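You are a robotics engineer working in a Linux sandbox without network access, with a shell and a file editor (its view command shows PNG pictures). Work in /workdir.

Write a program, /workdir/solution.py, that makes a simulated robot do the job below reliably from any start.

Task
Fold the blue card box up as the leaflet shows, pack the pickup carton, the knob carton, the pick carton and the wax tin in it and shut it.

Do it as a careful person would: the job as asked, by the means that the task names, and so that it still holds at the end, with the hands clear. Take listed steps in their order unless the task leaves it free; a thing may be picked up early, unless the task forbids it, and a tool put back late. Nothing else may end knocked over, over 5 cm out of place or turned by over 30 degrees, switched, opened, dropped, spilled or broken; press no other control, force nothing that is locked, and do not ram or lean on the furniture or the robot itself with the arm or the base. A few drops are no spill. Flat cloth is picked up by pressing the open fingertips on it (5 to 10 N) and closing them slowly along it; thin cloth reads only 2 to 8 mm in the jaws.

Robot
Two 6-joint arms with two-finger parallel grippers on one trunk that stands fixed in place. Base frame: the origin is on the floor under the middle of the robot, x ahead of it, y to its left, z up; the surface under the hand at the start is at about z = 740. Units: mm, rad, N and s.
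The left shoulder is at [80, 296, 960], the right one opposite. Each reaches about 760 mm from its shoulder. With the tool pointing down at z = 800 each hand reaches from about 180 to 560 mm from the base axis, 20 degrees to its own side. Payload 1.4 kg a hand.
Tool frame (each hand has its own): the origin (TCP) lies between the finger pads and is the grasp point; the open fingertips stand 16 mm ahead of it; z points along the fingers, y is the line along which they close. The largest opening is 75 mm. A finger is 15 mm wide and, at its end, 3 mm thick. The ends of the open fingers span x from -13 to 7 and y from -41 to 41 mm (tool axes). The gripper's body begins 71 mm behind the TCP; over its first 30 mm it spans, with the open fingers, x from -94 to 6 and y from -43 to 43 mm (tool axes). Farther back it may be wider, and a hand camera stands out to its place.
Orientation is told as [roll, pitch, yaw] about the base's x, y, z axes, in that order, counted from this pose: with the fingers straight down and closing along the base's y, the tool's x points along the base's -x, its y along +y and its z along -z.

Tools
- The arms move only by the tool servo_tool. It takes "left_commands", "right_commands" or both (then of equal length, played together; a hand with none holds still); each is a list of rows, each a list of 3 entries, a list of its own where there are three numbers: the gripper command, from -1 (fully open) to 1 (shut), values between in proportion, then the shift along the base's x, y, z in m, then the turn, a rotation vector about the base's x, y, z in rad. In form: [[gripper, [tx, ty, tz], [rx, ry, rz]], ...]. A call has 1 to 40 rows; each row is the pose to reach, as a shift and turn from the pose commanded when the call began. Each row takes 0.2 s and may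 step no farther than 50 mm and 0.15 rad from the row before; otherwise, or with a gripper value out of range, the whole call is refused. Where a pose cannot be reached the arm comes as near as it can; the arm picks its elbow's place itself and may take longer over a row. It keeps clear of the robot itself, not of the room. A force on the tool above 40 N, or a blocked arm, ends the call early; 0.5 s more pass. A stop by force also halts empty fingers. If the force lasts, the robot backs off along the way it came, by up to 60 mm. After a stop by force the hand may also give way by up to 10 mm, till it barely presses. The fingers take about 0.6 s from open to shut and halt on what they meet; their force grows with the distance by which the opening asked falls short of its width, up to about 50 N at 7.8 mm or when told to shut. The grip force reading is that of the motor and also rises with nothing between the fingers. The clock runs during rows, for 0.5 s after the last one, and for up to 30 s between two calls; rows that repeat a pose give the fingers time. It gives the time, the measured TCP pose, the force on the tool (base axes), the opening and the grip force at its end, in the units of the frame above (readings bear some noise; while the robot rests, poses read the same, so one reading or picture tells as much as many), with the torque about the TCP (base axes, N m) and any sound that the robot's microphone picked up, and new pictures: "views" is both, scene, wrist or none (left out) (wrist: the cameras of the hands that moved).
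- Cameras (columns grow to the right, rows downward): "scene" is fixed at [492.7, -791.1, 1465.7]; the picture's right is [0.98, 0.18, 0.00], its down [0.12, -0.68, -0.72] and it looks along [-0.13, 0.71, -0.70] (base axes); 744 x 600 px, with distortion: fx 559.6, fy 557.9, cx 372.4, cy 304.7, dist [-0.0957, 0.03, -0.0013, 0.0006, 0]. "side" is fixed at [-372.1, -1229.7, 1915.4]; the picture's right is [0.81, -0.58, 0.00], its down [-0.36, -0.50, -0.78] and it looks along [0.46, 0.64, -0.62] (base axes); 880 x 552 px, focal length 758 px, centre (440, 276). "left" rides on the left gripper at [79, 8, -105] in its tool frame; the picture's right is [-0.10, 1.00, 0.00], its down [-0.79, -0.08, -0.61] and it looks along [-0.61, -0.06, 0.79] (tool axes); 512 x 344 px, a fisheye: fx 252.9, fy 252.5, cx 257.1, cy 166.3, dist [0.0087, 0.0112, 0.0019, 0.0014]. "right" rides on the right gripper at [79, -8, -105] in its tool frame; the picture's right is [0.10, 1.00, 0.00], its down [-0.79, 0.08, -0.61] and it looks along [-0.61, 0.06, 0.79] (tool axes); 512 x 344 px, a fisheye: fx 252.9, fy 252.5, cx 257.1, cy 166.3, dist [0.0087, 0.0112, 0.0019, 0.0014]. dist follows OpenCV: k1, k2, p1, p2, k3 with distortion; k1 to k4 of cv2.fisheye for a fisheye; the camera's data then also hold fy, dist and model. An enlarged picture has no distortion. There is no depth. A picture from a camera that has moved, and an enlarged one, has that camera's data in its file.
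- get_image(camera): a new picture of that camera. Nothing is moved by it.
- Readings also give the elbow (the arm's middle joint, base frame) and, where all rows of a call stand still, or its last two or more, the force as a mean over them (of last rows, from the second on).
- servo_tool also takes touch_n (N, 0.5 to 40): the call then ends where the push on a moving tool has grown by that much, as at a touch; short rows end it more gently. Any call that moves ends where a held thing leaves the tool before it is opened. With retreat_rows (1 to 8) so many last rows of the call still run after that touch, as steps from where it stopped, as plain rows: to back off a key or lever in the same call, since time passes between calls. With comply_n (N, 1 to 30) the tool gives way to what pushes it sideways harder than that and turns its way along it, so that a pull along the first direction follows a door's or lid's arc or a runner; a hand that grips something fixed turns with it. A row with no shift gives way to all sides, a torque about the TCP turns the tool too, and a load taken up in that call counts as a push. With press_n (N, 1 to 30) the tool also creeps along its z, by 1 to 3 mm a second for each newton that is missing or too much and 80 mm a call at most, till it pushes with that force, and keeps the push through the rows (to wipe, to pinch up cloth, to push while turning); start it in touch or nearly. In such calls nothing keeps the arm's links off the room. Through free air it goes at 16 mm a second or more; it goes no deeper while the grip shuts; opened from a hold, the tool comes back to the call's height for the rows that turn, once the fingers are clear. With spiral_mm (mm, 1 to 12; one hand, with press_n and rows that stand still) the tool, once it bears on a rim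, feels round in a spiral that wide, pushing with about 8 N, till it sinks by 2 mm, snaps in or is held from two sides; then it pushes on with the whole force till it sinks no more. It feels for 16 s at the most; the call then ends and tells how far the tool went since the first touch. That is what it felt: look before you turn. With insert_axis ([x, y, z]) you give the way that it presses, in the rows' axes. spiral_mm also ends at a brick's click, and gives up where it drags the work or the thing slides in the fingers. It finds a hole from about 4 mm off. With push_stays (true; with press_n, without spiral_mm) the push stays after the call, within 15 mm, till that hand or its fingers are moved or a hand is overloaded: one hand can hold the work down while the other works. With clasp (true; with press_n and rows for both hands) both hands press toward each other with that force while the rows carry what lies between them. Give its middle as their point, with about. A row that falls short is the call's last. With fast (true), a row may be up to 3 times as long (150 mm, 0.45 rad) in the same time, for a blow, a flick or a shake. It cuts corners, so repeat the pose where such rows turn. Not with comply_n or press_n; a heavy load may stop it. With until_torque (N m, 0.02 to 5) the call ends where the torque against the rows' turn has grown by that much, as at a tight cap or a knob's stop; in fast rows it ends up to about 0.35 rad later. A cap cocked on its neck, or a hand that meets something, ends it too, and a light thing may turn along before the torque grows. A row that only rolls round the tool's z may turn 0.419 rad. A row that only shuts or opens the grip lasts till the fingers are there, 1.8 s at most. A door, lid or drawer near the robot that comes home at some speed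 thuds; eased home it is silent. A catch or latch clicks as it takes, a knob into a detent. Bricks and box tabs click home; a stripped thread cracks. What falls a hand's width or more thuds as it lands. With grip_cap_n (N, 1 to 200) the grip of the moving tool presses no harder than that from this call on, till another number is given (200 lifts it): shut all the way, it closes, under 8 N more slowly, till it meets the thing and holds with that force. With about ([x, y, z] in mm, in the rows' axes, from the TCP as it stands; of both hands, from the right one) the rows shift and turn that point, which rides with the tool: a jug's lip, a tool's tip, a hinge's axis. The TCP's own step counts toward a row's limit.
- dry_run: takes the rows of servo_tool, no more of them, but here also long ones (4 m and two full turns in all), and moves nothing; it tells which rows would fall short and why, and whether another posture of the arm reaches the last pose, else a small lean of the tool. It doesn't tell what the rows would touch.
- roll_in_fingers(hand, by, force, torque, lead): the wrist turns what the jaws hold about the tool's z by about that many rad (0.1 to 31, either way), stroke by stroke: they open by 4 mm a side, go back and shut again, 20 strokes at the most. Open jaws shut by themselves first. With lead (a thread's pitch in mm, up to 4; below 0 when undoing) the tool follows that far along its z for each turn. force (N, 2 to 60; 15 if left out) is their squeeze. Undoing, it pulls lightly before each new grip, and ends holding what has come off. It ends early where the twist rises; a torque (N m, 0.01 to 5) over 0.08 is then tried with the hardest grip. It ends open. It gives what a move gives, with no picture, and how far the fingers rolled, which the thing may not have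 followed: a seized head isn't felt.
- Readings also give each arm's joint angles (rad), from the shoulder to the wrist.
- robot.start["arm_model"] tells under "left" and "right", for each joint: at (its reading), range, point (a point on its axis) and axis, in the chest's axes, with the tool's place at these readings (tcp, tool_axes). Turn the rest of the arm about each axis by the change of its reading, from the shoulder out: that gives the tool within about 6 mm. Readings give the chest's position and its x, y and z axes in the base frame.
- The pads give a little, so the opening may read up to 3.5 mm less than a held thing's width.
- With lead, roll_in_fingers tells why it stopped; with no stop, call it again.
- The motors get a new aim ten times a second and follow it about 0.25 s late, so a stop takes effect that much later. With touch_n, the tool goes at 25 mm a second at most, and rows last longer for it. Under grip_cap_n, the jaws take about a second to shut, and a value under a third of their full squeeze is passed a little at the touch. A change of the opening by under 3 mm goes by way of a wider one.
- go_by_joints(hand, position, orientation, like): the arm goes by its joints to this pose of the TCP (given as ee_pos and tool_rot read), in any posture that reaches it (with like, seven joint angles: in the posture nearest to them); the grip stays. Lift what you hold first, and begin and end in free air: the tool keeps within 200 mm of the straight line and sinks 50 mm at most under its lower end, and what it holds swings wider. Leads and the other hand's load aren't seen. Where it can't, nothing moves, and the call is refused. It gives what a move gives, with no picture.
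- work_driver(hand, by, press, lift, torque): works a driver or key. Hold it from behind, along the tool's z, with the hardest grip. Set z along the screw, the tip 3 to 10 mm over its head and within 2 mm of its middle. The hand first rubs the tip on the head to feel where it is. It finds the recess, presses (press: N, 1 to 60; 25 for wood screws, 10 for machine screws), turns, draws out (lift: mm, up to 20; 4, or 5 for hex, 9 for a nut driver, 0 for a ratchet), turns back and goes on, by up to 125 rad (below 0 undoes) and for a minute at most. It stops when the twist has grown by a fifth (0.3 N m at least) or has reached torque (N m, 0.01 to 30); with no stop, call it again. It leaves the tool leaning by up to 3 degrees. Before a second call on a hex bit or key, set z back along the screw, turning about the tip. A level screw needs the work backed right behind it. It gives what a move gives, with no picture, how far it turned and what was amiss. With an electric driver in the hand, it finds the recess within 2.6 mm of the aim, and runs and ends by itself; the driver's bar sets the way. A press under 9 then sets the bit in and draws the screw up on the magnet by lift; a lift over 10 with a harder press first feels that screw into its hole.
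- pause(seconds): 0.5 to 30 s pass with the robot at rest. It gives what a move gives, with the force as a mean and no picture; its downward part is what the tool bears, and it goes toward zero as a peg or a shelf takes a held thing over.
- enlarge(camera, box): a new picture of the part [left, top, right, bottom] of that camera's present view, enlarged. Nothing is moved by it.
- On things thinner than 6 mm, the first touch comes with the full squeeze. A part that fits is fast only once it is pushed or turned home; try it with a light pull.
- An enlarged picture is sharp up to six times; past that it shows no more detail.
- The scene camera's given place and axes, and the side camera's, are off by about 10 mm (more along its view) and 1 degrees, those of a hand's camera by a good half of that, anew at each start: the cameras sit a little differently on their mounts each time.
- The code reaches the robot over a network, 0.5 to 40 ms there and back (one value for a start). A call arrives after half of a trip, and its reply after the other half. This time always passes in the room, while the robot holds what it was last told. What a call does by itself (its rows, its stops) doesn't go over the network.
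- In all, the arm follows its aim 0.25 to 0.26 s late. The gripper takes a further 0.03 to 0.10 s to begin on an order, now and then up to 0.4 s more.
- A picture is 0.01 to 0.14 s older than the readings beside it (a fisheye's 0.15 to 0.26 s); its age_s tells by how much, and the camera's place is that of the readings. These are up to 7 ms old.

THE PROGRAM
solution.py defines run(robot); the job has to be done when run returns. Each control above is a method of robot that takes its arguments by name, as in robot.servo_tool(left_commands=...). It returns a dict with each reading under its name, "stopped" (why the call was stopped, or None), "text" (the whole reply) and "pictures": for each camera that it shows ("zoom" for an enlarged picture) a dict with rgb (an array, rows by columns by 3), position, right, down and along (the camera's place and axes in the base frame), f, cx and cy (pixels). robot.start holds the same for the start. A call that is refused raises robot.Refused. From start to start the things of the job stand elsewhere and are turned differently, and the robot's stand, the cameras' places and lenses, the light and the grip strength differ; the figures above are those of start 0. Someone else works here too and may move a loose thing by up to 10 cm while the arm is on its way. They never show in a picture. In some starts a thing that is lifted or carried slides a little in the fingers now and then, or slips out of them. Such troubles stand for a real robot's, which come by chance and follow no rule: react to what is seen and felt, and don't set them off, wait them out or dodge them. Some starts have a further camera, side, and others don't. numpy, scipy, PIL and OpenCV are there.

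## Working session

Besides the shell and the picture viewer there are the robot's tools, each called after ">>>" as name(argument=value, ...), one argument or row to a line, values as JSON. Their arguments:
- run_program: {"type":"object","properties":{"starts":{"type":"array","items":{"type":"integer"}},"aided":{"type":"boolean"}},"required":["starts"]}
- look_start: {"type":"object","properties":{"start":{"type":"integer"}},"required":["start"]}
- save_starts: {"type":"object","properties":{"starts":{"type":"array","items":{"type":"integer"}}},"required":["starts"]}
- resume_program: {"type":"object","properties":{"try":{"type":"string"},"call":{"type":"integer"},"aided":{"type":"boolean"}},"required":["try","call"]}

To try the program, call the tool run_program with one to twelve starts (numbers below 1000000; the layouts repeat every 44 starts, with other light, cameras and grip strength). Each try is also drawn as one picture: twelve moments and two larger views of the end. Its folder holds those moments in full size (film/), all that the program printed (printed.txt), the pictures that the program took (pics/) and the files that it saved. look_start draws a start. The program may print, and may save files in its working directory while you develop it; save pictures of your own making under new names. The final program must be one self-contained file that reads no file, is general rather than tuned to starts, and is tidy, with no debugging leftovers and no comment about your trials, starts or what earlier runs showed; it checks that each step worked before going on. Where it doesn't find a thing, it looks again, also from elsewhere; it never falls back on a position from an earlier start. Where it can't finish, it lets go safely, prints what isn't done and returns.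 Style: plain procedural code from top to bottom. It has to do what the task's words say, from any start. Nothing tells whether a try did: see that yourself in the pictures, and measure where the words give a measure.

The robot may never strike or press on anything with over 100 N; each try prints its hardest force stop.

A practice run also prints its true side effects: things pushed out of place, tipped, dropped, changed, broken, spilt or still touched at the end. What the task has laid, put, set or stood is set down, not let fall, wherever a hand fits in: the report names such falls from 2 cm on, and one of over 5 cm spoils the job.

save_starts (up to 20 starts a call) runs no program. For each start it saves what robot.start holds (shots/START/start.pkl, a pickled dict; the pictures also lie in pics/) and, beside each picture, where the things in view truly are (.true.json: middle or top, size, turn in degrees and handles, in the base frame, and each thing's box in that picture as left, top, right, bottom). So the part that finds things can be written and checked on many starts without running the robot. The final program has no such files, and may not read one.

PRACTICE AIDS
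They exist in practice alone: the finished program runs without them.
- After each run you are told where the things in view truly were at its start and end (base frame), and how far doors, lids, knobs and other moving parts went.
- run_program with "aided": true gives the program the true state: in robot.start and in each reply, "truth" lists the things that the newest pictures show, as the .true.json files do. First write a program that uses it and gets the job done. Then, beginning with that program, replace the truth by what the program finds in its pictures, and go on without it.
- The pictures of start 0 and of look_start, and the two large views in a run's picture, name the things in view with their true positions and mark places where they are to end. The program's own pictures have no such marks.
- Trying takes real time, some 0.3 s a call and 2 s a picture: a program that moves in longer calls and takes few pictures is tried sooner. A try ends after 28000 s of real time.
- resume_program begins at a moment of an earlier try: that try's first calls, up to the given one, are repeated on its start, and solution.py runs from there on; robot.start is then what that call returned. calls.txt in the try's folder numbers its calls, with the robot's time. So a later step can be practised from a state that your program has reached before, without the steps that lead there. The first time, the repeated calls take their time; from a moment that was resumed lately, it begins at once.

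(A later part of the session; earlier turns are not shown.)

```bash
sed -n 1701,2200p /workdir/solution.py
```

```text
def look(hand):
    """Takes a picture and learns from it. Gives it, and whether it bore the belief out."""
    shot = take_shot(hand)
    fits = study(shot) or study_afresh(shot)
    if fits:
        set_offset(hand, rad(belief['mean'][OFFSETS[hand]] + belief['mean'][POSTURE[hand]]))
    return shot, fits


def view_gain(hand, view, wanted):
    """How much of the wanted numbers' doubt a picture from this pose should take away."""
    q = joints_at(hand, view) - arms[hand]['offset']
    shot = masked(Shot(hand, q, view.gap, balls_of(OTHER[hand])))
    edges = edges_in_view(shot, belief['mean'])
    if edges.weight.sum() < 25:
        return 0
    slopes, cov = edge_slopes(shot, belief['mean'], edges), belief['cov'].copy()
    cov[POSTURE[hand]] = cov[:, POSTURE[hand]] = 0
    cov[POSTURE[hand], POSTURE[hand]] = 0.3 ** 2
    after = np.linalg.inv(np.linalg.inv(cov) + slopes.T * edges.weight @ slopes / 3 ** 2)
    return np.log(cov.diagonal()[wanted] / after.diagonal()[wanted]).sum()


def best_view(hands, targets, wanted):
    """Of some free poses drawn by lot, the one that tells most about the wanted numbers."""
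    lots, rated = link['lots'], []
    for _ in range(600):
        hand, target = hands[lots.integers(len(hands))], targets[lots.integers(len(targets))]
        view = viewpoint(target, *lots.uniform([200, -100, -30, -35], [330, 100, 20, 35]), goal(hand).gap)
        balls, least = sweep(hand, [view])
        if (least > 15 and (balls[0, :, 2] - RADII).min() > 825 and off_panels(balls, [box])[0] > 20
                and off_arm(balls, balls_of(OTHER[hand]))[0] > 15 and (view.p + view.R @ lenses[hand]['at'])[0] > 200):
            far = np.abs(joints_at(hand, view) - joints_at(hand, goal(hand))).max()
            crossed = SIDE[hand] * (view.p[1] - goal(OTHER[hand]).p[1]) < 0
            rated.append((view_gain(hand, view, wanted) / (1 + 0.12 * far + 2 * crossed), hand, view))
            if len(rated) == 30:
                break
    if not rated:
        raise Failure('no free view of the box')
    return max(rated, key=lambda option: option[0])[1:]


def inspect(*names):
    """Looks at the box from elsewhere until its place and these folds are known."""
    misses = 0
    for _ in range(8):
        unknown = [name for name in names if doubt(name) > 3.5]
        if not unknown and doubt('x') < 7:
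            return
        hand, view = best_view([hand for hand in SIDE if arms[hand]['hold'] is None and not carrying(hand)],
                               [outline(box, name).mean(0) for name in ['floor'] + unknown],
                               [STATE_KEYS.index(key) for key in unknown or ('x', 'y', 'turn')])
        travel(hand, view)
        if not look(hand)[1]:
            misses += 1
            expect_slide(20)
            if misses % 2 == 0:
                expect(12, {name: box[name] for name in raised_folds()})
    if doubt('x') >= 7:
        raise Failure('the box cannot be made out')
    expect(3, {name: box[name] for name in names if doubt(name) > 3.5})  # hidden from all sides, so as it should be


def approach(hand, first):
    """Goes to a move's first way point, as first() gives it, and makes sure of the box from there or from elsewhere."""
    planned = first()
    travel(hand, planned)
    fits = look(hand)[1]
    if not fits:
        expect_slide(20)
        inspect()
    far, turned = apart(planned, first())
    if far > 30 or turned > 0.25:
        raise Setback('the box has been moved')
    if not fits:
        travel(hand, first())
        look(hand)


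def view_of(hand, x, y, height, yaw):
    """A reachable pose that shows this place of the table past the robot's stand."""
    def rating(view):
        passing = x + ((view.p + view.R @ lenses[hand]['at'])[0] - x) * (PLATE[1, 2] - TABLE) / height
        balls, least = sweep(hand, [view])
        return min(least, 12, passing - PLATE[1, 0] - 20, off_panels(balls, [box])[0] - 8)
    return max((viewpoint(np.array([x, y, TABLE]), height, yaw * share, pitch)
                for share in (1, 0.5, 0) for pitch in (0, -12, 10, 22, -24, -36)), key=rating)


def sight(name):
    """Finds a spare afresh: where it was last seen, or else anywhere on the table."""
    last = [(*items[name][:2], height, yaw) for height, yaw in ((235, 0), (290, -45))] if name in items else []
    for view in last + [(x, y, 290, yaw) for yaw in (25, -35) for y in (150, -50, 320) for x in (300, 560)]:
        travel('left', view_of('left', *view))
        rating, place = find_item(look('left')[0], name)
        if rating > 0.7:
            items[name] = place
            return
    raise Failure(f'the {name} cannot be found')


def survey():
    """Finds the box, calibrates both arms on it, and maps the table."""
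    shots = []
    for hand, places in (('right', ((330, -500), (540, -350), (340, -190), (250, -300), (430, -100))),
                         ('left', ((290, 200), (590, 170), (440, 0), (250, 50), (380, 320)))):
        park(OTHER[hand])
        for count, (x, y) in enumerate(places, 1):
            travel(hand, view_of(hand, x, y, 340, 0))
            shots.append(take_shot(hand))
            if count >= 3 and calibrate_mount(shots[-count:]):
                break
    shots = sorted(map(masked, shots), key=lambda shot: -np.count_nonzero((shot.blue > 0.5) & shot.seen))
    for shot in shots:
        study(shot)
    inspect()
    for hand in ('left', 'right'):
        park(OTHER[hand])
        for _ in range(3):
            travel(*best_view([hand], [over_floor(box, 0, v, 0) for v in (100, -50, -220)], OFFSETS[hand]))
            shots.append(look(hand)[0])
    for hand in SIDE:
        redraw(POSTURE[hand], 0, 0.3)
    map_table(shots)
    for name in ITEMS:
        rating, place = max((find_item(shot, name) for shot in shots), key=lambda found: found[0])
        if rating > 0.75:
            items[name] = place
        else:
            sight(name)
    unmap_items()
    map_space()


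# ---------------------------------------------------------------- handling the spares

FRONT_STATION = dict(x=375, y=-120, turn=2)  # where both arms reach the front best
LID_STATION = dict(x=368, y=-60, turn=8)  # and the lid
FAIR = 3.0  # a plan with this score will do


def persist(action, *arguments, tries=5):
    """Carries an action out, backing off and beginning it anew after a setback."""
    for attempt in range(tries):
        try:
            if attempt:
                back_off()
            return action(*arguments)
        except Setback as setback:
            reason = setback
    raise Failure(reason)


def item_grasps(name, hand, roll, pitch, square):
    """The grasps of a spare at this lean, with their costs: square across its width, or any that the jaws span."""
    item, grasps = ITEMS[name], []
    round_one = item.length == item.width
    for yaw, near_end in product(range(0, 360, 10 if round_one or not square else 180), (0,) if square else (0, 1)):
        short = near_end * (3 if round_one or abs(wrapped(yaw, 180)) > 45 else 0.3 * item.length)
        corners, pads = item_outline(name, [0, 0, -yaw]), 8 * sin(-pitch) - 2 - short
        ahead, aside = np.linspace(corners, np.roll(corners, -1, 0), 20).reshape(-1, 2).T
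        behind, before = 10 + item.height * np.tan(rad(np.maximum([-pitch, 40 + pitch], 0)))
        aside = aside[(ahead > pads - behind) & (ahead < pads + before)]
        askew, width = 0 if round_one else wrapped(yaw, 90 if item.length < 67 else 180), np.ptp(aside)
        slant = abs(sin(roll) * cos(pitch) * cos(askew) - sin(askew) * sin(pitch))  # more, and a finger rides up on the spare
        if width < 67 and abs(askew) <= 30 and slant < 0.31:
            cost = abs(askew) / 5 + max(0, width - 48) / 3 + short / 8 + abs(roll) / 3 + abs(wrapped(items[name][2] + yaw)) / 200
            grasps.append((cost, dict(hand=hand, yaw=yaw, roll=roll, pitch=pitch, ahead=pads, aside=aside.max() - width / 2,
                                      width=width, straight=0 if round_one else yaw - askew)))
    return grasps


def open_for(grasp):
    return min(75, grasp['width'] + 26)


def held(grasp):
    """The grasp once the jaws have set the spare straight."""
    return {**grasp, 'yaw': grasp['straight'], 'aside': 0}


def off_all_but(name):
    """Gives the clearance from all that lies about, but for this spare, as plan() takes it."""
    space = distance_to(things(name))
    return lambda _, balls: (np.maximum(on_map(space, balls), balls[..., 2] - TABLE - 36) - RADII).min() + 10


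def plan_shift(name, targets, leans, square):
    """How a hand takes a spare and sets it down at one of the targets (x, y and turn)."""
    off_things, best, ample = off_all_but(name), (NO_PLAN, None), 10 if square else 14

    def rate(place, grasps, gap):
        return plan(box, lambda grasp: [astride_item(place, height, grasp, gap(grasp)) for height in (4, 85)], grasps,
                    off_more=off_things)
    for lean in leans:
        take = rate(items[name], item_grasps(name, *lean, square), open_for)
        for target in targets:
            if min(take.score, ample) <= max(best[0].score + 1, 0):
                break
            put = rate(target, [(0, held(take.grasp))], lambda grasp: min(75, grasp['width'] + 8))
            if put.score > best[0].score + 1:
                best = (take._replace(score=min(take.score, put.score), balls=np.vstack([take.balls, put.balls])), target)
        if best[0].score > ample - 1:
            break
    return best


def looks_down(grasp):
    """Whether the hand's camera has a steep enough view of a spare that is taken this way."""
    return grasp['pitch'] > -30


def pick_up(name, grasp):
    hand, gap, believed, rating = grasp['hand'], open_for(grasp), items[name], 0
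    if looks_down(grasp):
        travel(hand, astride_item(believed, 70, grasp, gap))
        rating, items[name] = find_item(look(hand)[0], name)
    if rating < 0.6:
        items[name] = believed
        sight(name)
    place = items[name]
    place[2] = believed[2] + wrapped(place[2] - believed[2], 180) * (ITEMS[name].length != ITEMS[name].width)
    if norm(place[:2] - believed[:2]) > 30 or abs(place[2] - believed[2]) > 20:
        raise Setback(f'the {name} has been moved')
    if rating < 0.6:
        travel(hand, astride_item(place, 70, grasp, gap))
    move(hand, astride_item(place, 36, grasp, gap))
    settle(hand)
    move(hand, astride_item(place, 8, grasp, gap), step=10)
    move(hand, astride_item(place, 4 - abs(grasp['roll']) / 2, grasp, gap), step=3)
    grip(hand, 0, 5)
    if not ITEMS[name].width - 6 < opening(hand) < grasp['width'] + 4:
        grip(hand, 75)
        move(hand, astride_item(place, 70, grasp, 75))
        raise Setback(f'the fingers did not close on the {name}')
    link['laden'] = hand
    move(hand, astride_item(place, 85, grasp, 0), step=15)


def put_down(grasp, target, base):
    """Sets the carried spare down at target(), on something this high. Tells whether it got there."""
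    hand = grasp['hand']

    def at(height, gap=0):
        return astride_item(target(), base + height, held(grasp), gap)
    if carrying(hand):
        travel(hand, at(82))
    if carrying(hand) and looks_down(grasp):
        look(hand)
    if carrying(hand):
        move(hand, at(40), step=20)
    if not carrying(hand):
        return False
    settle(hand)
    move(hand, at(1.5), step=8)
    gap = min(75, opening(hand) + 9)
    grip(hand, gap)
    move(hand, at(30, gap), step=15)
    move(hand, at(82, gap), at(82, 75))
    return True


def shift_item(name, plan, target, base=0.0):
    """Takes a spare to target() and checks where it has come to lie."""
    stand_aside(plan)
    pick_up(name, plan.grasp)
    arrived = persist(put_down, plan.grasp, target, base, tries=3)
    link['laden'] = None
    if arrived:
        items[name] = target()
    if arrived and looks_down(plan.grasp):
        rating, place = find_item(look(plan.hand)[0], name, base)
        if rating > 0.5:
            items[name] = place
            return
    sight(name)


def free_spots(name, states):
    """Spots within the left hand's easy reach, clear of all things and of the box in these states."""
    space = distance_to(things(name) | footprint([box, *states])) - np.hypot(*ITEMS[name][:2]) / 2
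    reach = norm(MAP - [60, 300], axis=-1)
    rating = np.minimum(space, 32) - 0.03 * norm(MAP - items[name][:2], axis=-1) - 0.15 * np.maximum(170 - MAP[..., 1], 0)
    rating[(space < 3) | (reach > 485) | (MAP[..., 0] < max(room['near'] + 45, 285))] = -np.inf
    spots = []
    while len(spots) < 12 and np.isfinite(rating.max()):
        spots.append(MAP[np.unravel_index(rating.argmax(), rating.shape)])
        rating[norm(MAP - spots[-1], axis=-1) < 30] = -np.inf
    return spots


def is_handy(name, place):
    """Whether the left hand can take a spare from this place at the leans that packing needs."""
    return all(any(sweep('left', [astride_item(place, height, grasp, 75) for height in (4, 85)])[1] > 3 * FAIR
                   for _, grasp in item_grasps(name, 'left', 0, pitch, True)[::1 if 'carton' in name else 4])
               for pitch in (-12, -21))


def plan_aside(name, states):
    """How to take a spare to a free spot: if possible, to one from which it can be packed."""
    places = [np.r_[spot, turn] for spot in free_spots(name, states) for turn in (-75, -45, -105, -15, 15, 45)]
    leans = list(product(SIDE, (0, 16, -16), (0, -12, 12, -24, 24, -34, 32, -42, -48, -52)))
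    best = (NO_PLAN, None)
    for chosen in ([place for place in places if is_handy(name, place)], places):
        if best[0].score < FAIR:
            targets = [place + [0, 0, flip] for place in chosen for flip in (0, 180)]
            best = max(best, plan_shift(name, targets, leans, False), key=lambda option: option[0].score)
    return best


def turn_item(name):
    """Pushes the far end of a carton that lies across the arm's reach, so that it points more at the arm."""
    item, place = ITEMS[name], items[name]
    radial = deg(np.arctan2(place[1] - 300, place[0] - 60))
    off = wrapped(place[2] - radial, 180)
    pivot = place - spin(2, rad(radial + off)) @ [0.3 * item.length, 0, place[2] - radial]

    def way(grasp):
        return [standing(pivot + spin(2, rad(radial + off - np.sign(off) * grasp['turn'] * share))
                         @ [0.64 * item.length, np.sign(off) * (item.width / 2 + clear), 0], height, grasp, 0)
                for share, clear, height in ((0, 22, 70), (0, 22, 7), (0, 4, 7), (0.5, 4, 7), (1, 4, 7), (1, 20, 7), (1, 20, 70))]
    best = plan(box, way, options(hand=('left',), turn=(40, 30, 20, 12), yaw=(0, 15, -15, 30, -30),
                                  pitch=(-34, -42, -48, -52)), off_more=off_all_but(name))
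    if best.score < 0 or abs(off) < 25 or item.length == item.width:
        raise Failure(f'the {name} is out of reach')
    stand_aside(best)
    travel('left', way(best.grasp)[0])
    move('left', way(best.grasp)[1], step=12)
    settle('left')
    move('left', *way(best.grasp)[2:], step=6)
    sight(name)


def put_aside(name, states=()):
    """Moves a spare to a free spot within easy reach."""
    for _ in range(4):
        best, target = plan_aside(name, states)
        if best.score >= 0:
            return shift_item(name, best, lambda: target)
        turn_item(name)
    raise Failure(f'the {name} is out of reach')


def in_box(name):
    local = (np.c_[item_outline(name, items[name]), np.full(len(item_outline(name, items[name])), TABLE)]
             - frame(box)[1]) @ frame(box)[0]
    return (np.abs(local[:, :2]) < [104, 84]).all()


def pack(name):
    """Brings a spare within reach, if need be, and sets it down in its place in the box."""
    u, v, turn = ITEMS[name].slot

    def slot(flip):
        return np.r_[over_floor(box, u, v, 0)[:2], box['turn'] + turn + flip]
    for attempt in range(6):
        inspect()
        if in_box(name) and norm(items[name][:2] - slot(0)[:2]) < 16:
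            del items[name]
            return
        best, target = plan_shift(name, [slot(0), slot(180)], product(['left'], [0], (0, -12, -21, 12, -28)), True)
        if best.score > FAIR - 3 * min(attempt, 3):
            flip = target[2] - slot(0)[2]
            shift_item(name, best, lambda: slot(flip), 2 * HALF_CARD)
        elif in_box(name):
            break
        else:
            put_aside(name)
    if not in_box(name):
        raise Failure(f'the {name} does not get into the box')
    del items[name]


# ---------------------------------------------------------------- placing the box

def displacement(a, b):
    return norm(outline(a, 'lid')[:2] - outline(b, 'lid')[:2], axis=1).mean() / 2 + \
        norm(outline(a, 'floor') - outline(b, 'floor'), axis=1).mean() / 2


def in_the_way(space):
    return [name for name, place in items.items() if on_map(space, item_outline(name, place)).min() < 20]


def choose_place(planner, station):
    """The cost and the state of the handiest place for the box at which the planner succeeds."""
    best = (planner(box).score, 0, dict(box))
    if best[0] > 2 * FAIR:
        return best[1:]
    home = {**box, **station}
    turns = np.arange(-30, 41, 10) + station['turn'] if standing_walls(box) else [box['turn']]
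    places = [{**box, 'x': x, 'y': y, 'turn': turn} for x in station['x'] + np.arange(-30, 166, 15)
              for y in station['y'] + np.arange(-100, 76, 25) for turn in turns if x > room['near'] + 60]
    clutter, rated = room['clutter'] & (distance_to(footprint([box])) > 14), []
    for place in places:
        cost = displacement(place, box) / 200 + displacement(place, home) / 100
        if displacement(place, box) > 10:
            space = distance_to(footprint(states_between(box, place, 3)))
            touched = np.count_nonzero(space[clutter] < 10)
            rated.append((cost + 0.6 * len(in_the_way(space)) + 2 * (touched > 0) + touched / 4, place))
    for count, (cost, place) in enumerate(sorted(rated, key=lambda option: option[0])[:900]):
        score = planner(place).score
        if score > best[0] and score > -4:
            best = max(best, (min(score, plan_move(box, place).score + 4), cost, place), key=lambda option: option[0])
        if best[0] > 9 or best[0] > FAIR + 2 and cost > best[1] + 0.7 or best[0] > 1 and count > 120:
            break
    return (best[1] if best[0] > 0 else 99), best[2]


def move_box(place):
    best = plan_move(box, place)
    hand, grasp = best.hand, best.grasp
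    park(OTHER[hand])
    if 'wall' in grasp:
        def at(state, height, gap):
            return pinch_wall(state, grasp['wall'], grasp, height, gap)
        approach(hand, lambda: at(box, 85, 36))
        move(hand, at(box, 25, 36), step=15)
        settle(hand, 1.5)
        grip(hand, 0, 6)
        states = states_between(box, {**box, **{key: place[key] for key in LID_STATION}}, 5)
        expect(15, {key: place[key] for key in LID_STATION})
        move(hand, *(at(state, 24, 0)._replace(load=np.r_[-UP, 0, 0, 0]) for state in states), step=14)
        settle(hand, 1.5)
        grip(hand, 36)
        move(hand, at(box, 95, 36))
    else:
        approach(hand, lambda: drag_way(drag_point(box), drag_point(place), grasp)[0])
        way = drag_way(drag_point(box), drag_point(place), grasp)
        expect(25, {key: place[key] for key in LID_STATION})
        move(hand, way[1])
        settle(hand, 2)
        move(hand, *way[2:5], step=4)
        steer(hand, way[5:6], steer(hand, way[5:6], np.zeros(3)) * [1, 1, 0])
        move(hand, *way[6:8], step=6)
        move(hand, way[8])
    look(hand)
    inspect()


def make_room(planner, station):
    """Gives the planner's plan, first moving the box and the spares near it if need be."""
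    for attempt in range(5):
        inspect()
        place = choose_place(planner, station)[1]
        states = states_between(box, place, 4)
        stays = displacement(place, box) < 1
        for _ in range(8):
            blocking = in_the_way(distance_to(footprint(states)))
            if blocking:
                persist(put_aside, blocking[0], states)
        if not stays:
            move_box(place)
        best = planner(box)
        if best.score > (-4 if stays or attempt else 0):
            return best
    raise Failure('the arms cannot get at the box')


# ---------------------------------------------------------------- folding

# The last closing steps of a lift: by how much the hand leans in, and which finger bears it.
PINCH = [(0, 0), (0, 0), (0, 0), (0, -0.3), (0.4, -0.6), (0.9, -0.8), (1.4, -1), (2, -1)]


def lift(name, hand, grasp):
    """Raises a flat panel a little: one finger on its hinge, the other against its edge, they roll inward."""
    width = PANELS[name].width
    steps = PINCH[max(0, int((width - 5 + 3.4 * len(PINCH) - 75) / 3.4 + 1)):]
    gap, out, lean, level = width - 5 + 3.4 * len(steps), width + 10, -2.6, 0.0

    def outer_at(up, down=0.0, bearing=0):
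        return across_hinge(box, name, grasp, out, up + level, lean, gap, 1, (0, -down), bearing)

    def inner_at(out, up, lean, gap, force=(0, 0)):
        return across_hinge(box, name, grasp, out, up + level, lean, gap, -1, force)

    def true_lean():
        along = true_pose(hand).R[:, 2] @ hinge(box, name)[1]
        return deg(np.arctan2(along[1], -along[2]))
    approach(hand, lambda: outer_at(45))
    move(hand, outer_at(6))
    settle(hand)
    move(hand, outer_at(-5), outer_at(-1.5, 11), step=4)
    level += true_pose(hand).p[2] - goal(hand).p[2] - 1
    move(hand, outer_at(-1.5, 16), step=4)
    level += true_pose(hand).p[2] - goal(hand).p[2]
    both_down = true_lean() + deg(3 / gap)
    expect_slide(3)
    expect(8, {name: box[name] + 5})
    for count, (rise, bearing) in enumerate(steps + steps[-1:]):
        if count == len(steps) and now[hand + '_finger_force'] > 6.5:
            break
        gap, out = gap - (3.4 if count < len(steps) else 3.1), max(out - 2.2, width)
        if rise:
            lean += np.clip(both_down - deg(3 / gap) + rise - true_lean(), -0.5, 1.2)
        move(hand, outer_at(-1.5, 16, bearing))
    pivot, top = width - opening(hand) - 3, LIFT_ROLL + 3 * (name in ('inner', 'flap'))
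    way = []
    for angle in np.linspace(lean, top, 12):
```

```bash
sed -n 2201,2700p /workdir/solution.py
```

```text
        down = bearable(angle, 20)
        way.append(inner_at(pivot + 3 * cos(angle), 1.5 + 3 * sin(angle), angle, gap,
                            (-np.clip(10.3 - down * sin(angle), 0, 3), -down)))
    move(hand, *way, step=4)
    wait(2)
    expect(8, {name: 17 if now[hand + '_finger_force'] > 4 else 5})
    eased, gap = inner_at(pivot, 1.5, top, gap + 13, (0, -5)), min(75, width + 16)
    move(hand, eased, inner_at(pivot - 2, 9, top, gap), step=5)
    move(hand, inner_at(pivot - 5, 55, top, gap))
    look(hand)


def plan_crease(state, name, over):
    """The plan for a lift, rated also by how well the panel can then be folded there."""
    best = plan_lift(state, name)
    if over and best.score > 0:
        return best._replace(score=min(best.score, plan_fold({**state, name: 17}, name, over).score + 2))
    return best


def crease(name, over, station, least=9):
    """Lifts a flat panel until a finger can get under its edge."""
    def once(tilt, least):
        inspect(name)
        if box[name] >= least:
            return
        best = make_room(lambda state: plan_crease(state, name, over), station)
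        stand_aside(best)
        lift(name, best.hand, {**best.grasp, 'pitch': best.grasp['pitch'] * tilt})
        inspect(name)
    for tilt in (1, -1, 0, 2, 1, -1, 0):
        persist(once, tilt, least, tries=4)
    if box[name] < 7:
        raise Failure(f'the {name} does not come off the table')


def overbend(hand, name, grasp, over):
    """Pushes an upright panel on to `over` degrees, harder wherever it stalls."""
    origin, axes = hinge(box, name)

    def reached():
        pose = true_pose(hand)
        _, out, up = (pose.p + pose.R @ (TIP + [0, grasp['flip'] * pose.gap / 2, 0]) - origin) @ axes
        up -= 8 * abs(sin(grasp['pitch']))
        return wrapped(deg(np.arctan2(up, out) + HALF_CARD / np.hypot(out, up)) - 90) + 90
    angle, added = np.clip(reached(), 80, over), 0.0
    for _ in range(16):
        aim = min(angle + 14, over + 2)
        move(hand, on_face(box, name, grasp, aim, 0.8, added, (aim - angle) / 2), step=8)
        before, angle = angle, max(reached(), 80)
        if angle > over - 3 or added > 14:
            return
        if angle - before < 0.4 * (aim - before):
            added += 1.7 if 'side' in name and angle > 125 else 0.8


def bend(name, over, station):
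    """One hand holds the box down while the other bends a panel to `over` degrees."""
    best = make_room(lambda state: plan_fold(state, name, over), station)
    hand, holder, ear = best.hand, OTHER[best.hand], 'ear' in name
    (u, v), R = best.hold
    hold_down(holder, u, v, R, 14 if ear else 18)
    approach(hand, lambda: fold_way(box, name, best.grasp, over)[0][0])
    before, swing, _, after = fold_way(box, name, best.grasp, over)
    if not ear:
        brace(holder, goal(holder).load[:3] + 2.5 * hinge(box, name)[1][:, 1])
    move(hand, *before)
    settle(hand, 1.5)
    expect(15, {name: 0.62 * (over - 9)})
    if ear:
        expect(5, {PANELS[name].parent: box[PANELS[name].parent]})
        move(hand, *swing, step=12)
        settle(hand, 0, 3)
    else:
        expect(15, {other: -20 for other in carried_by([name]) if 'ear' in other})  # the card under them bends the ears outward
        move(hand, *swing, step=7)
        overbend(hand, name, best.grasp, over)
    wait(3.5)
    move(hand, *after, step=15)
    let_go(holder)
    look(hand)
    inspect(name)


def fold(name, least, over, most, station):
    """Folds a panel until it stays at `least` degrees, overbending it to between `over` and `most` degrees."""
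    before = -99
    for _ in range(6):
        persist(inspect, name)
        missed, before = box[name] < before + 3, box[name]
        if before >= least:
            return
        if 'ear' not in name:
            crease(name, over, station, 18 if missed else 9)
        persist(bend, name, over, station)
        if box[name] > least - 6 and over == most:
            return
        if box[name] > 0.75 * least:
            over = min(most, over + max(5, (least + 4 - box[name]) / 0.62))
    if box[name] < least - 8:
        raise Failure(f'the {name} stays at {box[name]:.0f} degrees')


def fold_sides():
    def cost(name):
        return choose_place(lambda state: plan_crease(state, name, 163), FRONT_STATION)[0]
    for name in sorted(('side-', 'side+'), key=cost):
        fold(name, 89, 163, 164, FRONT_STATION)


def plan_front(state):
    """Rates a place for all the work at the front."""
    best = plan_roll({**state, 'inner': max(state['inner'], 15), 'front ear+': 85, 'front ear-': 85})
    for name in ('front ear+', 'front ear-'):
        if best.score > 0 and state[name] < 60:
            best = best._replace(score=min(best.score, plan_fold(state, name, 145).score))
    return best


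def fold_front_ears():
    persist(make_room, plan_front, FRONT_STATION)
    crease('inner', None, FRONT_STATION)
    for mark in '+-':
        fold('front ear' + mark, 78, 145, 158, FRONT_STATION)


def seat(mark):
    """Sets a side wall upright, so that its ear is low enough for the front wall's top to pass."""
    best = plan_seat(box, mark)
    if best.score > 0:
        stand_aside(best)
        approach(best.hand, lambda: seat_way(box, mark, best.grasp)[0])
        way = seat_way(box, mark, best.grasp)
        move(best.hand, way[1])
        settle(best.hand, 1.5, 1)
        expect(3, {'side' + mark: 88})
        move(best.hand, *way[2:4], way[3], step=4)
        move(best.hand, *way[4:], step=15)


def turn_over(grasp):
    """The left hand raises the front wall by the inner wall and turns that down over the ears."""
    ahead = frame(box)[0][:, 1]
    approach('left', lambda: shifted(roll_way(box, grasp)[0], 10 * ahead + 40 * UP))
    way = roll_way(box, grasp)
    move('left', shifted(way[0], 10 * ahead))
    settle('left', 2, 1)
    expect(20, {'front': 70, 'inner': 60})
    expect(2, {'top': 55})
    move('left', *way[:9], step=10)
    move('left', *way[9:13], step=10)
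    settle('left', 2, 1)
    brace('right', 5 * ahead - 18 * UP)
    for pose in way[13:]:
        move('left', pose, step=10)
    if true_pose('left').p[2] > way[-1].p[2] + 9:  # the finger has stuck on the ridge
        for pose in roll_way(box, grasp, 11)[15:]:
            move('left', pose, step=10)


def turn_over_again(grasp):
    """The left hand gathers a front wall that has sprung open."""
    approach('left', lambda: reroll_way(box, grasp)[0])
    way = reroll_way(box, grasp)
    move('left', way[1], step=12)
    settle('left', 2, 1)
    expect(20, {'front': 60, 'inner': 65})
    brace('right', 3 * frame(box)[0][:, 1] - 18 * UP)
    move('left', *way[2:], step=7)


def roll_front():
    """Doubles the front wall over the ears and squeezes it, so that its tabs catch."""
    inspect('front', 'inner')
    again = is_rolled(box)
    if box['front'] < 10 and not again:
        crease('inner', None, FRONT_STATION, 7)
    best = make_room(plan_front, FRONT_STATION)
    if box['front'] < 10:
        for mark in '+-':
            seat(mark)
    (u, v), R = best.hold
    grasp = best.grasp
    hold_down('right', u, v, R, 14)
    (turn_over_again if again else turn_over)(grasp)
    move('left', astride_front(box, grasp, 26, 32, 9), step=5)
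    for down in (12, 16, 20):
        move('left', astride_front(box, grasp, 18, 32, down), step=4)
        if true_pose('left').p[2] < goal('left').p[2] + 6:
            break
    let_go('right')
    move('right', shifted(goal('right'), 60 * UP - 90 * frame(box)[0][:, 1]))
    for _ in range(2):
        if squeeze_front(grasp):
            break
    grip('left', 75, 4)
    move('left', shifted(goal('left'), 75 * UP))
    expect_slide(8)


def squeeze_front(grasp):
    """Squeezes the doubled wall and strokes it downward. Tells whether the inner wall then stays."""
    move('left', *(astride_front(box, grasp, 17, gap, down) for gap, down in ((26, 8), (21, 5), (14, 2))), step=3)
    grip('left', 0, 5)
    grip('left', 7.5)
    move('left', astride_front(box, grasp, 10, 7.5, 18), astride_front(box, grasp, 4, 7.5, 24), step=3)
    grip('left', 11)
    grip('left', 0, 4)
    for gap in (7, 12):
        grip('left', gap)
        wait(0.5)
    move('left', astride_front(box, grasp, 4, 12), step=3)
    return now['left_finger_force'] < 1.6 and opening('left') < 13.5


def front_stands():
    """Looks whether the doubled wall stands, or has sprung open so that card covers the table before it."""
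    travel('left', view_of('left', *over_floor(box, 0, 105, 0)[:2], 250, box['turn']))
    shot = take_shot('left')
    pixels = project(camera(shot), np.array([over_floor(box, u, 107, 45) for u in range(-80, 81, 8)]))
    seen = sample(shot.seen, pixels, 0) > 0
    stands = np.count_nonzero(sample(shot.blue, pixels)[seen] > 0.5) <= seen.sum() / 2
    if stands:
        expect(2, {'front': 90, 'top': 80, 'inner': 100, 'front ear+': 90, 'front ear-': 90, 'side+': 90, 'side-': 90})
    else:
        expect(10, {'front': 50, 'inner': 62})
        expect(2, {'top': 55})
    return stands


def press_front(u):
    """Presses on the doubled front wall, so that its tabs go into their slots."""
    if not front_stands():
        return
    inspect()
    best = plan_press(box, u)
    if best.score < -4:
        return
    stand_aside(best)
    approach(best.hand, lambda: press_way(box, u, best.grasp)[0])
    way = press_way(box, u, best.grasp)
    move(best.hand, way[1])
    settle(best.hand)
    move(best.hand, *way[2:4], step=4)
    if true_pose(best.hand).p[2] < way[3].p[2] - 14:
        raise Setback('the fingers missed the front wall')
    move(best.hand, way[4], step=4)
    move(best.hand, way[5], step=8)
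    move(best.hand, way[6])
    expect_slide(2.5)


def lock_front():
    for _ in range(5):
        link['clicks'] = 0
        persist(roll_front)
        for u in (0, 45, -45):
            if u == 0 or link['clicks'] < 2 and box['front'] > 75:
                persist(press_front, u)
        if link['clicks'] and box['front'] > 75:
            locked.extend(('front', 'top', 'inner', 'front ear+', 'front ear-', 'side+', 'side-'))
            expect(1, dict.fromkeys(locked, 90))
            return
    raise Failure('the tabs do not hold')


def fold_back_ears():
    for mark in '+-':
        fold('back ear' + mark, 83, 150, 162, LID_STATION)


def fold_lid_edges():
    for mark in '+-':
        fold('wing' + mark, 89, 164, 170, LID_STATION)
    fold('flap', 52, 103, 115, LID_STATION)


# ---------------------------------------------------------------- packing and shutting

def plan_lid(state):
    """Rates a place for the work with the lid, for which the arms have little room."""
    off = [abs(state['x'] - LID_STATION['x']), abs(state['y'] - LID_STATION['y']) - 28,
           2.5 * abs(state['turn'] - LID_STATION['turn'])]
    return NO_PLAN._replace(score=16 - max(off))


def swing_back():
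    """Swings the back wall up by the flap, far enough for it to stay off the table."""
    make_room(plan_lid, LID_STATION)
    hold_down('left', 0, 10, leaning(box, 0, 0, 28), 15)

    def raised_to(angle):
        return {**box, 'back': angle, 'lid': angle / 12, 'flap': box['flap'] + 8 - angle / 4}
    approach('right', lambda: pinch_flap(raised_to(box['back'] + 3), 48, 75))
    angles = np.linspace(box['back'] + 3, 58, 11)
    move('right', pinch_flap(raised_to(angles[0]), 48), step=15)
    settle('right', 1.5)
    grip('right', 0, 5)
    up = [pinch_flap(raised_to(angle), 0, force=1.2) for angle in angles[1:]]
    down = [{**box, 'back': angle, 'lid': 1} for angle in (48, 40, 32, 24)]
    expect(8, {'back': 18})
    expect(4, {'lid': 1, 'flap': box['flap']})
    move('right', *up, step=12)
    move('right', *(pinch_flap(state, 0) for state in down), step=12)
    grip('right', 30)
    move('right', pinch_flap(down[-1], 30, 75))
    let_go('left')
    look('right')
    inspect('back')


def raise_back():
    for _ in range(5):
        persist(swing_back)
        if box['back'] > 11:
            return
    raise Failure('the back wall does not stay up')


def pack_all():
    for name in ITEMS:
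        persist(pack, name, tries=7)


def lower_lid():
    """The right hand brings the lid over from behind, while the left holds the box by its contents."""
    def push(states):
        move('right', *(behind_lid(state, 1.3 if state['back'] <= 75 else 1.6) for state in states), step=12)
    holding = box['back'] + box['lid'] < 112
    if holding:
        make_room(plan_lid, LID_STATION)
        hold_down('left', -4, 10, leaning(box, 0, 0, 40), 11, 29)
    else:
        park('left')
    approach('right', lambda: shifted(behind_lid(box, 0, 35), 90 * UP - 20 * frame(box)[0][:, 1]))
    ahead = frame(box)[0][:, 1]
    move('right', behind_lid(box, 0, 35), behind_lid(box, 0, 10))
    settle('right', 2, 1)
    corners = np.maximum([(0, 0), (75, 12), (90, 40), (90, 66)], (box['back'], box['lid']))
    states = [{**box, 'back': back, 'lid': lid}
              for a, b in zip(corners, corners[1:]) for back, lid in np.linspace(a, b, 10)[1:]]
    expect(15, {'back': 50, 'lid': 45})
    if holding:
        free = np.argmin([off_panels(balls_of('left'), [state], LID_FOLDS) > 2 for state in states[1:]] + [False])
        push(states[:free + 1])
        states, way = states[free:], goal('left')
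        move('left', shifted(way, 2 * UP), step=8)
        move('left', shifted(way, 75 * ahead + 52 * UP), shifted(way, 200 * ahead + 70 * UP))
        arms['left']['hold'] = None
    push(states)
    settle('right', 1.5)
    expect(4, {'back': 89, 'lid': states[-1]['lid']})
    expect_slide(4)


def facing_box():
    """A pose of the left hand that shows the box's front and is clear of the lid wherever it swings."""
    return fingertip(over_floor(box, -55, 170, 125), leaning(box, 0, 0, 42), 75)


def take_lid_over():
    """The left hand goes astride the lid's ridge, and the right one behind the box as a stop."""
    travel('left', facing_box(), False)
    look('left')
    ahead, state = frame(box)[0][:, 1], {**box, 'back': 90, 'lid': box['back'] + box['lid'] - 90, 'flap': box['flap'] + 2}
    expect(15, {'back': 60, 'lid': 55})
    first = astride_ridge(state, lean=42, gap=75, above=5)
    move('left', shifted(first, 60 * ahead + 35 * UP), shifted(first, 15 * ahead + 30 * UP), first)
    settle('left', 1.5)
    move('left', astride_ridge(state, 1.2, lean=42, gap=75), step=5)
    way = behind_lid(state, 0, 3)
    move('right', way, shifted(way, 5 * UP - 60 * ahead), step=12)
    move('right', fingertip(over_floor(box, 0, -120, 130), leaning(box, 0, 0, -25)), behind_box(box, 70), behind_box(box, 8))
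    settle('right', 1.5, 1)
    move('right', behind_box(box, -3), behind_box(box, -1, 12), step=4)
    move('right', behind_box(box, -1, 12, 2))
    arms['right']['hold'] = (10, -88)
    astride = astride_ridge(state, 1.2, clear=7)
    leans = np.linspace(42, deg(np.arcsin(-astride.R[:, 2] @ ahead)), 6)[1:]
    move('left', *(astride_ridge(state, 1.2, lean=lean, gap=75) for lean in leans), astride, step=12)
    return state


def tuck_flap(state):
    """The left hand bends the flap between its fingers, lowers it behind the front wall and presses the lid home."""
    def squeezing(flap, lid):
        return astride_ridge({**state, 'flap': flap, 'lid': lid}, 1.2, 0.07 * (flap - state['flap']))

    def pressing(lid, force, lean=8, gap=58, above=0):
        return astride_ridge({**state, 'lid': lid}, force, lean=lean, gap=gap, above=above)
    bias = steer('left', [squeezing(flap, 65) for flap in np.linspace(state['flap'], 85, 4)[1:]], np.zeros(3))
    for flap in (110, 116, 121):
        for lid in (63, 63, 68):
            bias = steer('left', [squeezing(flap, lid)], bias)
        if steer('left', [squeezing(flap, 73), squeezing(flap - 4, 77.5)], bias)[2] > bias[2] - 5:
            break
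    else:
        raise Setback('the flap lands on the front wall')
    gap = goal('left').gap
    steer('left', [pressing(78, 2, 35, gap), pressing(80, 2, 20, gap + 4), pressing(82, 2)], bias / 2)
    move('left', pressing(86, 3), pressing(90, 4), pressing(91, 8), step=5)
    wait(3)
    move('left', pressing(90, 0), pressing(90, 0, above=12), step=4)
    move('left', pressing(90, 0, above=70))
    let_go('right')
    move('right', shifted(goal('right'), 70 * UP - 90 * frame(box)[0][:, 1]))
    expect(2, {'flap': 88})


def press_lid():
    """Presses a lid home whose flap is in."""
    hold_down('left', 0, 55, leaning(box, 0, 0, 10), 10, 56)
    wait(5)
    let_go('left')
    move('left', shifted(goal('left'), 50 * UP))


def is_shut():
    return box['back'] > 82 and box['back'] + box['lid'] > 174


def shut_once():
    inspect('back', 'lid')
    if is_shut():
        return
    if box['back'] + box['lid'] > 164 and box['flap'] > 76:
        press_lid()
    else:
        inspect('flap')
        lower_lid()
        tuck_flap(take_lid_over())
    expect(15, {'back': 90, 'lid': 90})
    move('left', facing_box())
    park('right')
    look('left')
    inspect('back', 'lid')


def shut():
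    for _ in range(5):
        persist(shut_once)
        if is_shut():
            return
    raise Failure('the lid does not stay shut')


def withdraw():
    """Sets down what is still carried and takes both hands out of the way."""
    for hand in filter(carrying, SIDE):
        pose = true_pose(hand)
        move(hand, shifted(pose._replace(gap=0), (TABLE + 22 - pose.p[2]) * UP), step=8)
        grip(hand, 75)
    back_off()
    for hand in SIDE:
        park(hand)


STEPS = [('finding the things', lambda: persist(survey)), ('the side walls', fold_sides), ('the front ears', fold_front_ears),
         ('the front wall', lock_front), ('the back ears', fold_back_ears), ('the wings and the flap', fold_lid_edges),
         ('the back wall', raise_back), ('packing', pack_all), ('shutting', shut)]


def begin(robot):
    link.update(robot=robot, clicks=0, laden=None, lots=np.random.default_rng(0))
    now.update(robot.start)
    for hand in SIDE:
        arms[hand] = dict(goal=measured(hand), aim=measured(hand), lead=np.zeros(6), offset=np.zeros(6), hold=None)
    start_belief(robot.start)


def run(robot):
    begin(robot)
    for index, (_, step) in enumerate(STEPS):
        try:
            caution.update(DARING)
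            step()
        except Failure as reason:
            print(f'Stopped: {reason}. Not done:', ', '.join(name for name, _ in STEPS[index:]))
            break
    try:
        persist(withdraw, tries=3)
    except Failure as reason:
        print(f'The hands could not be parked: {reason}')
```

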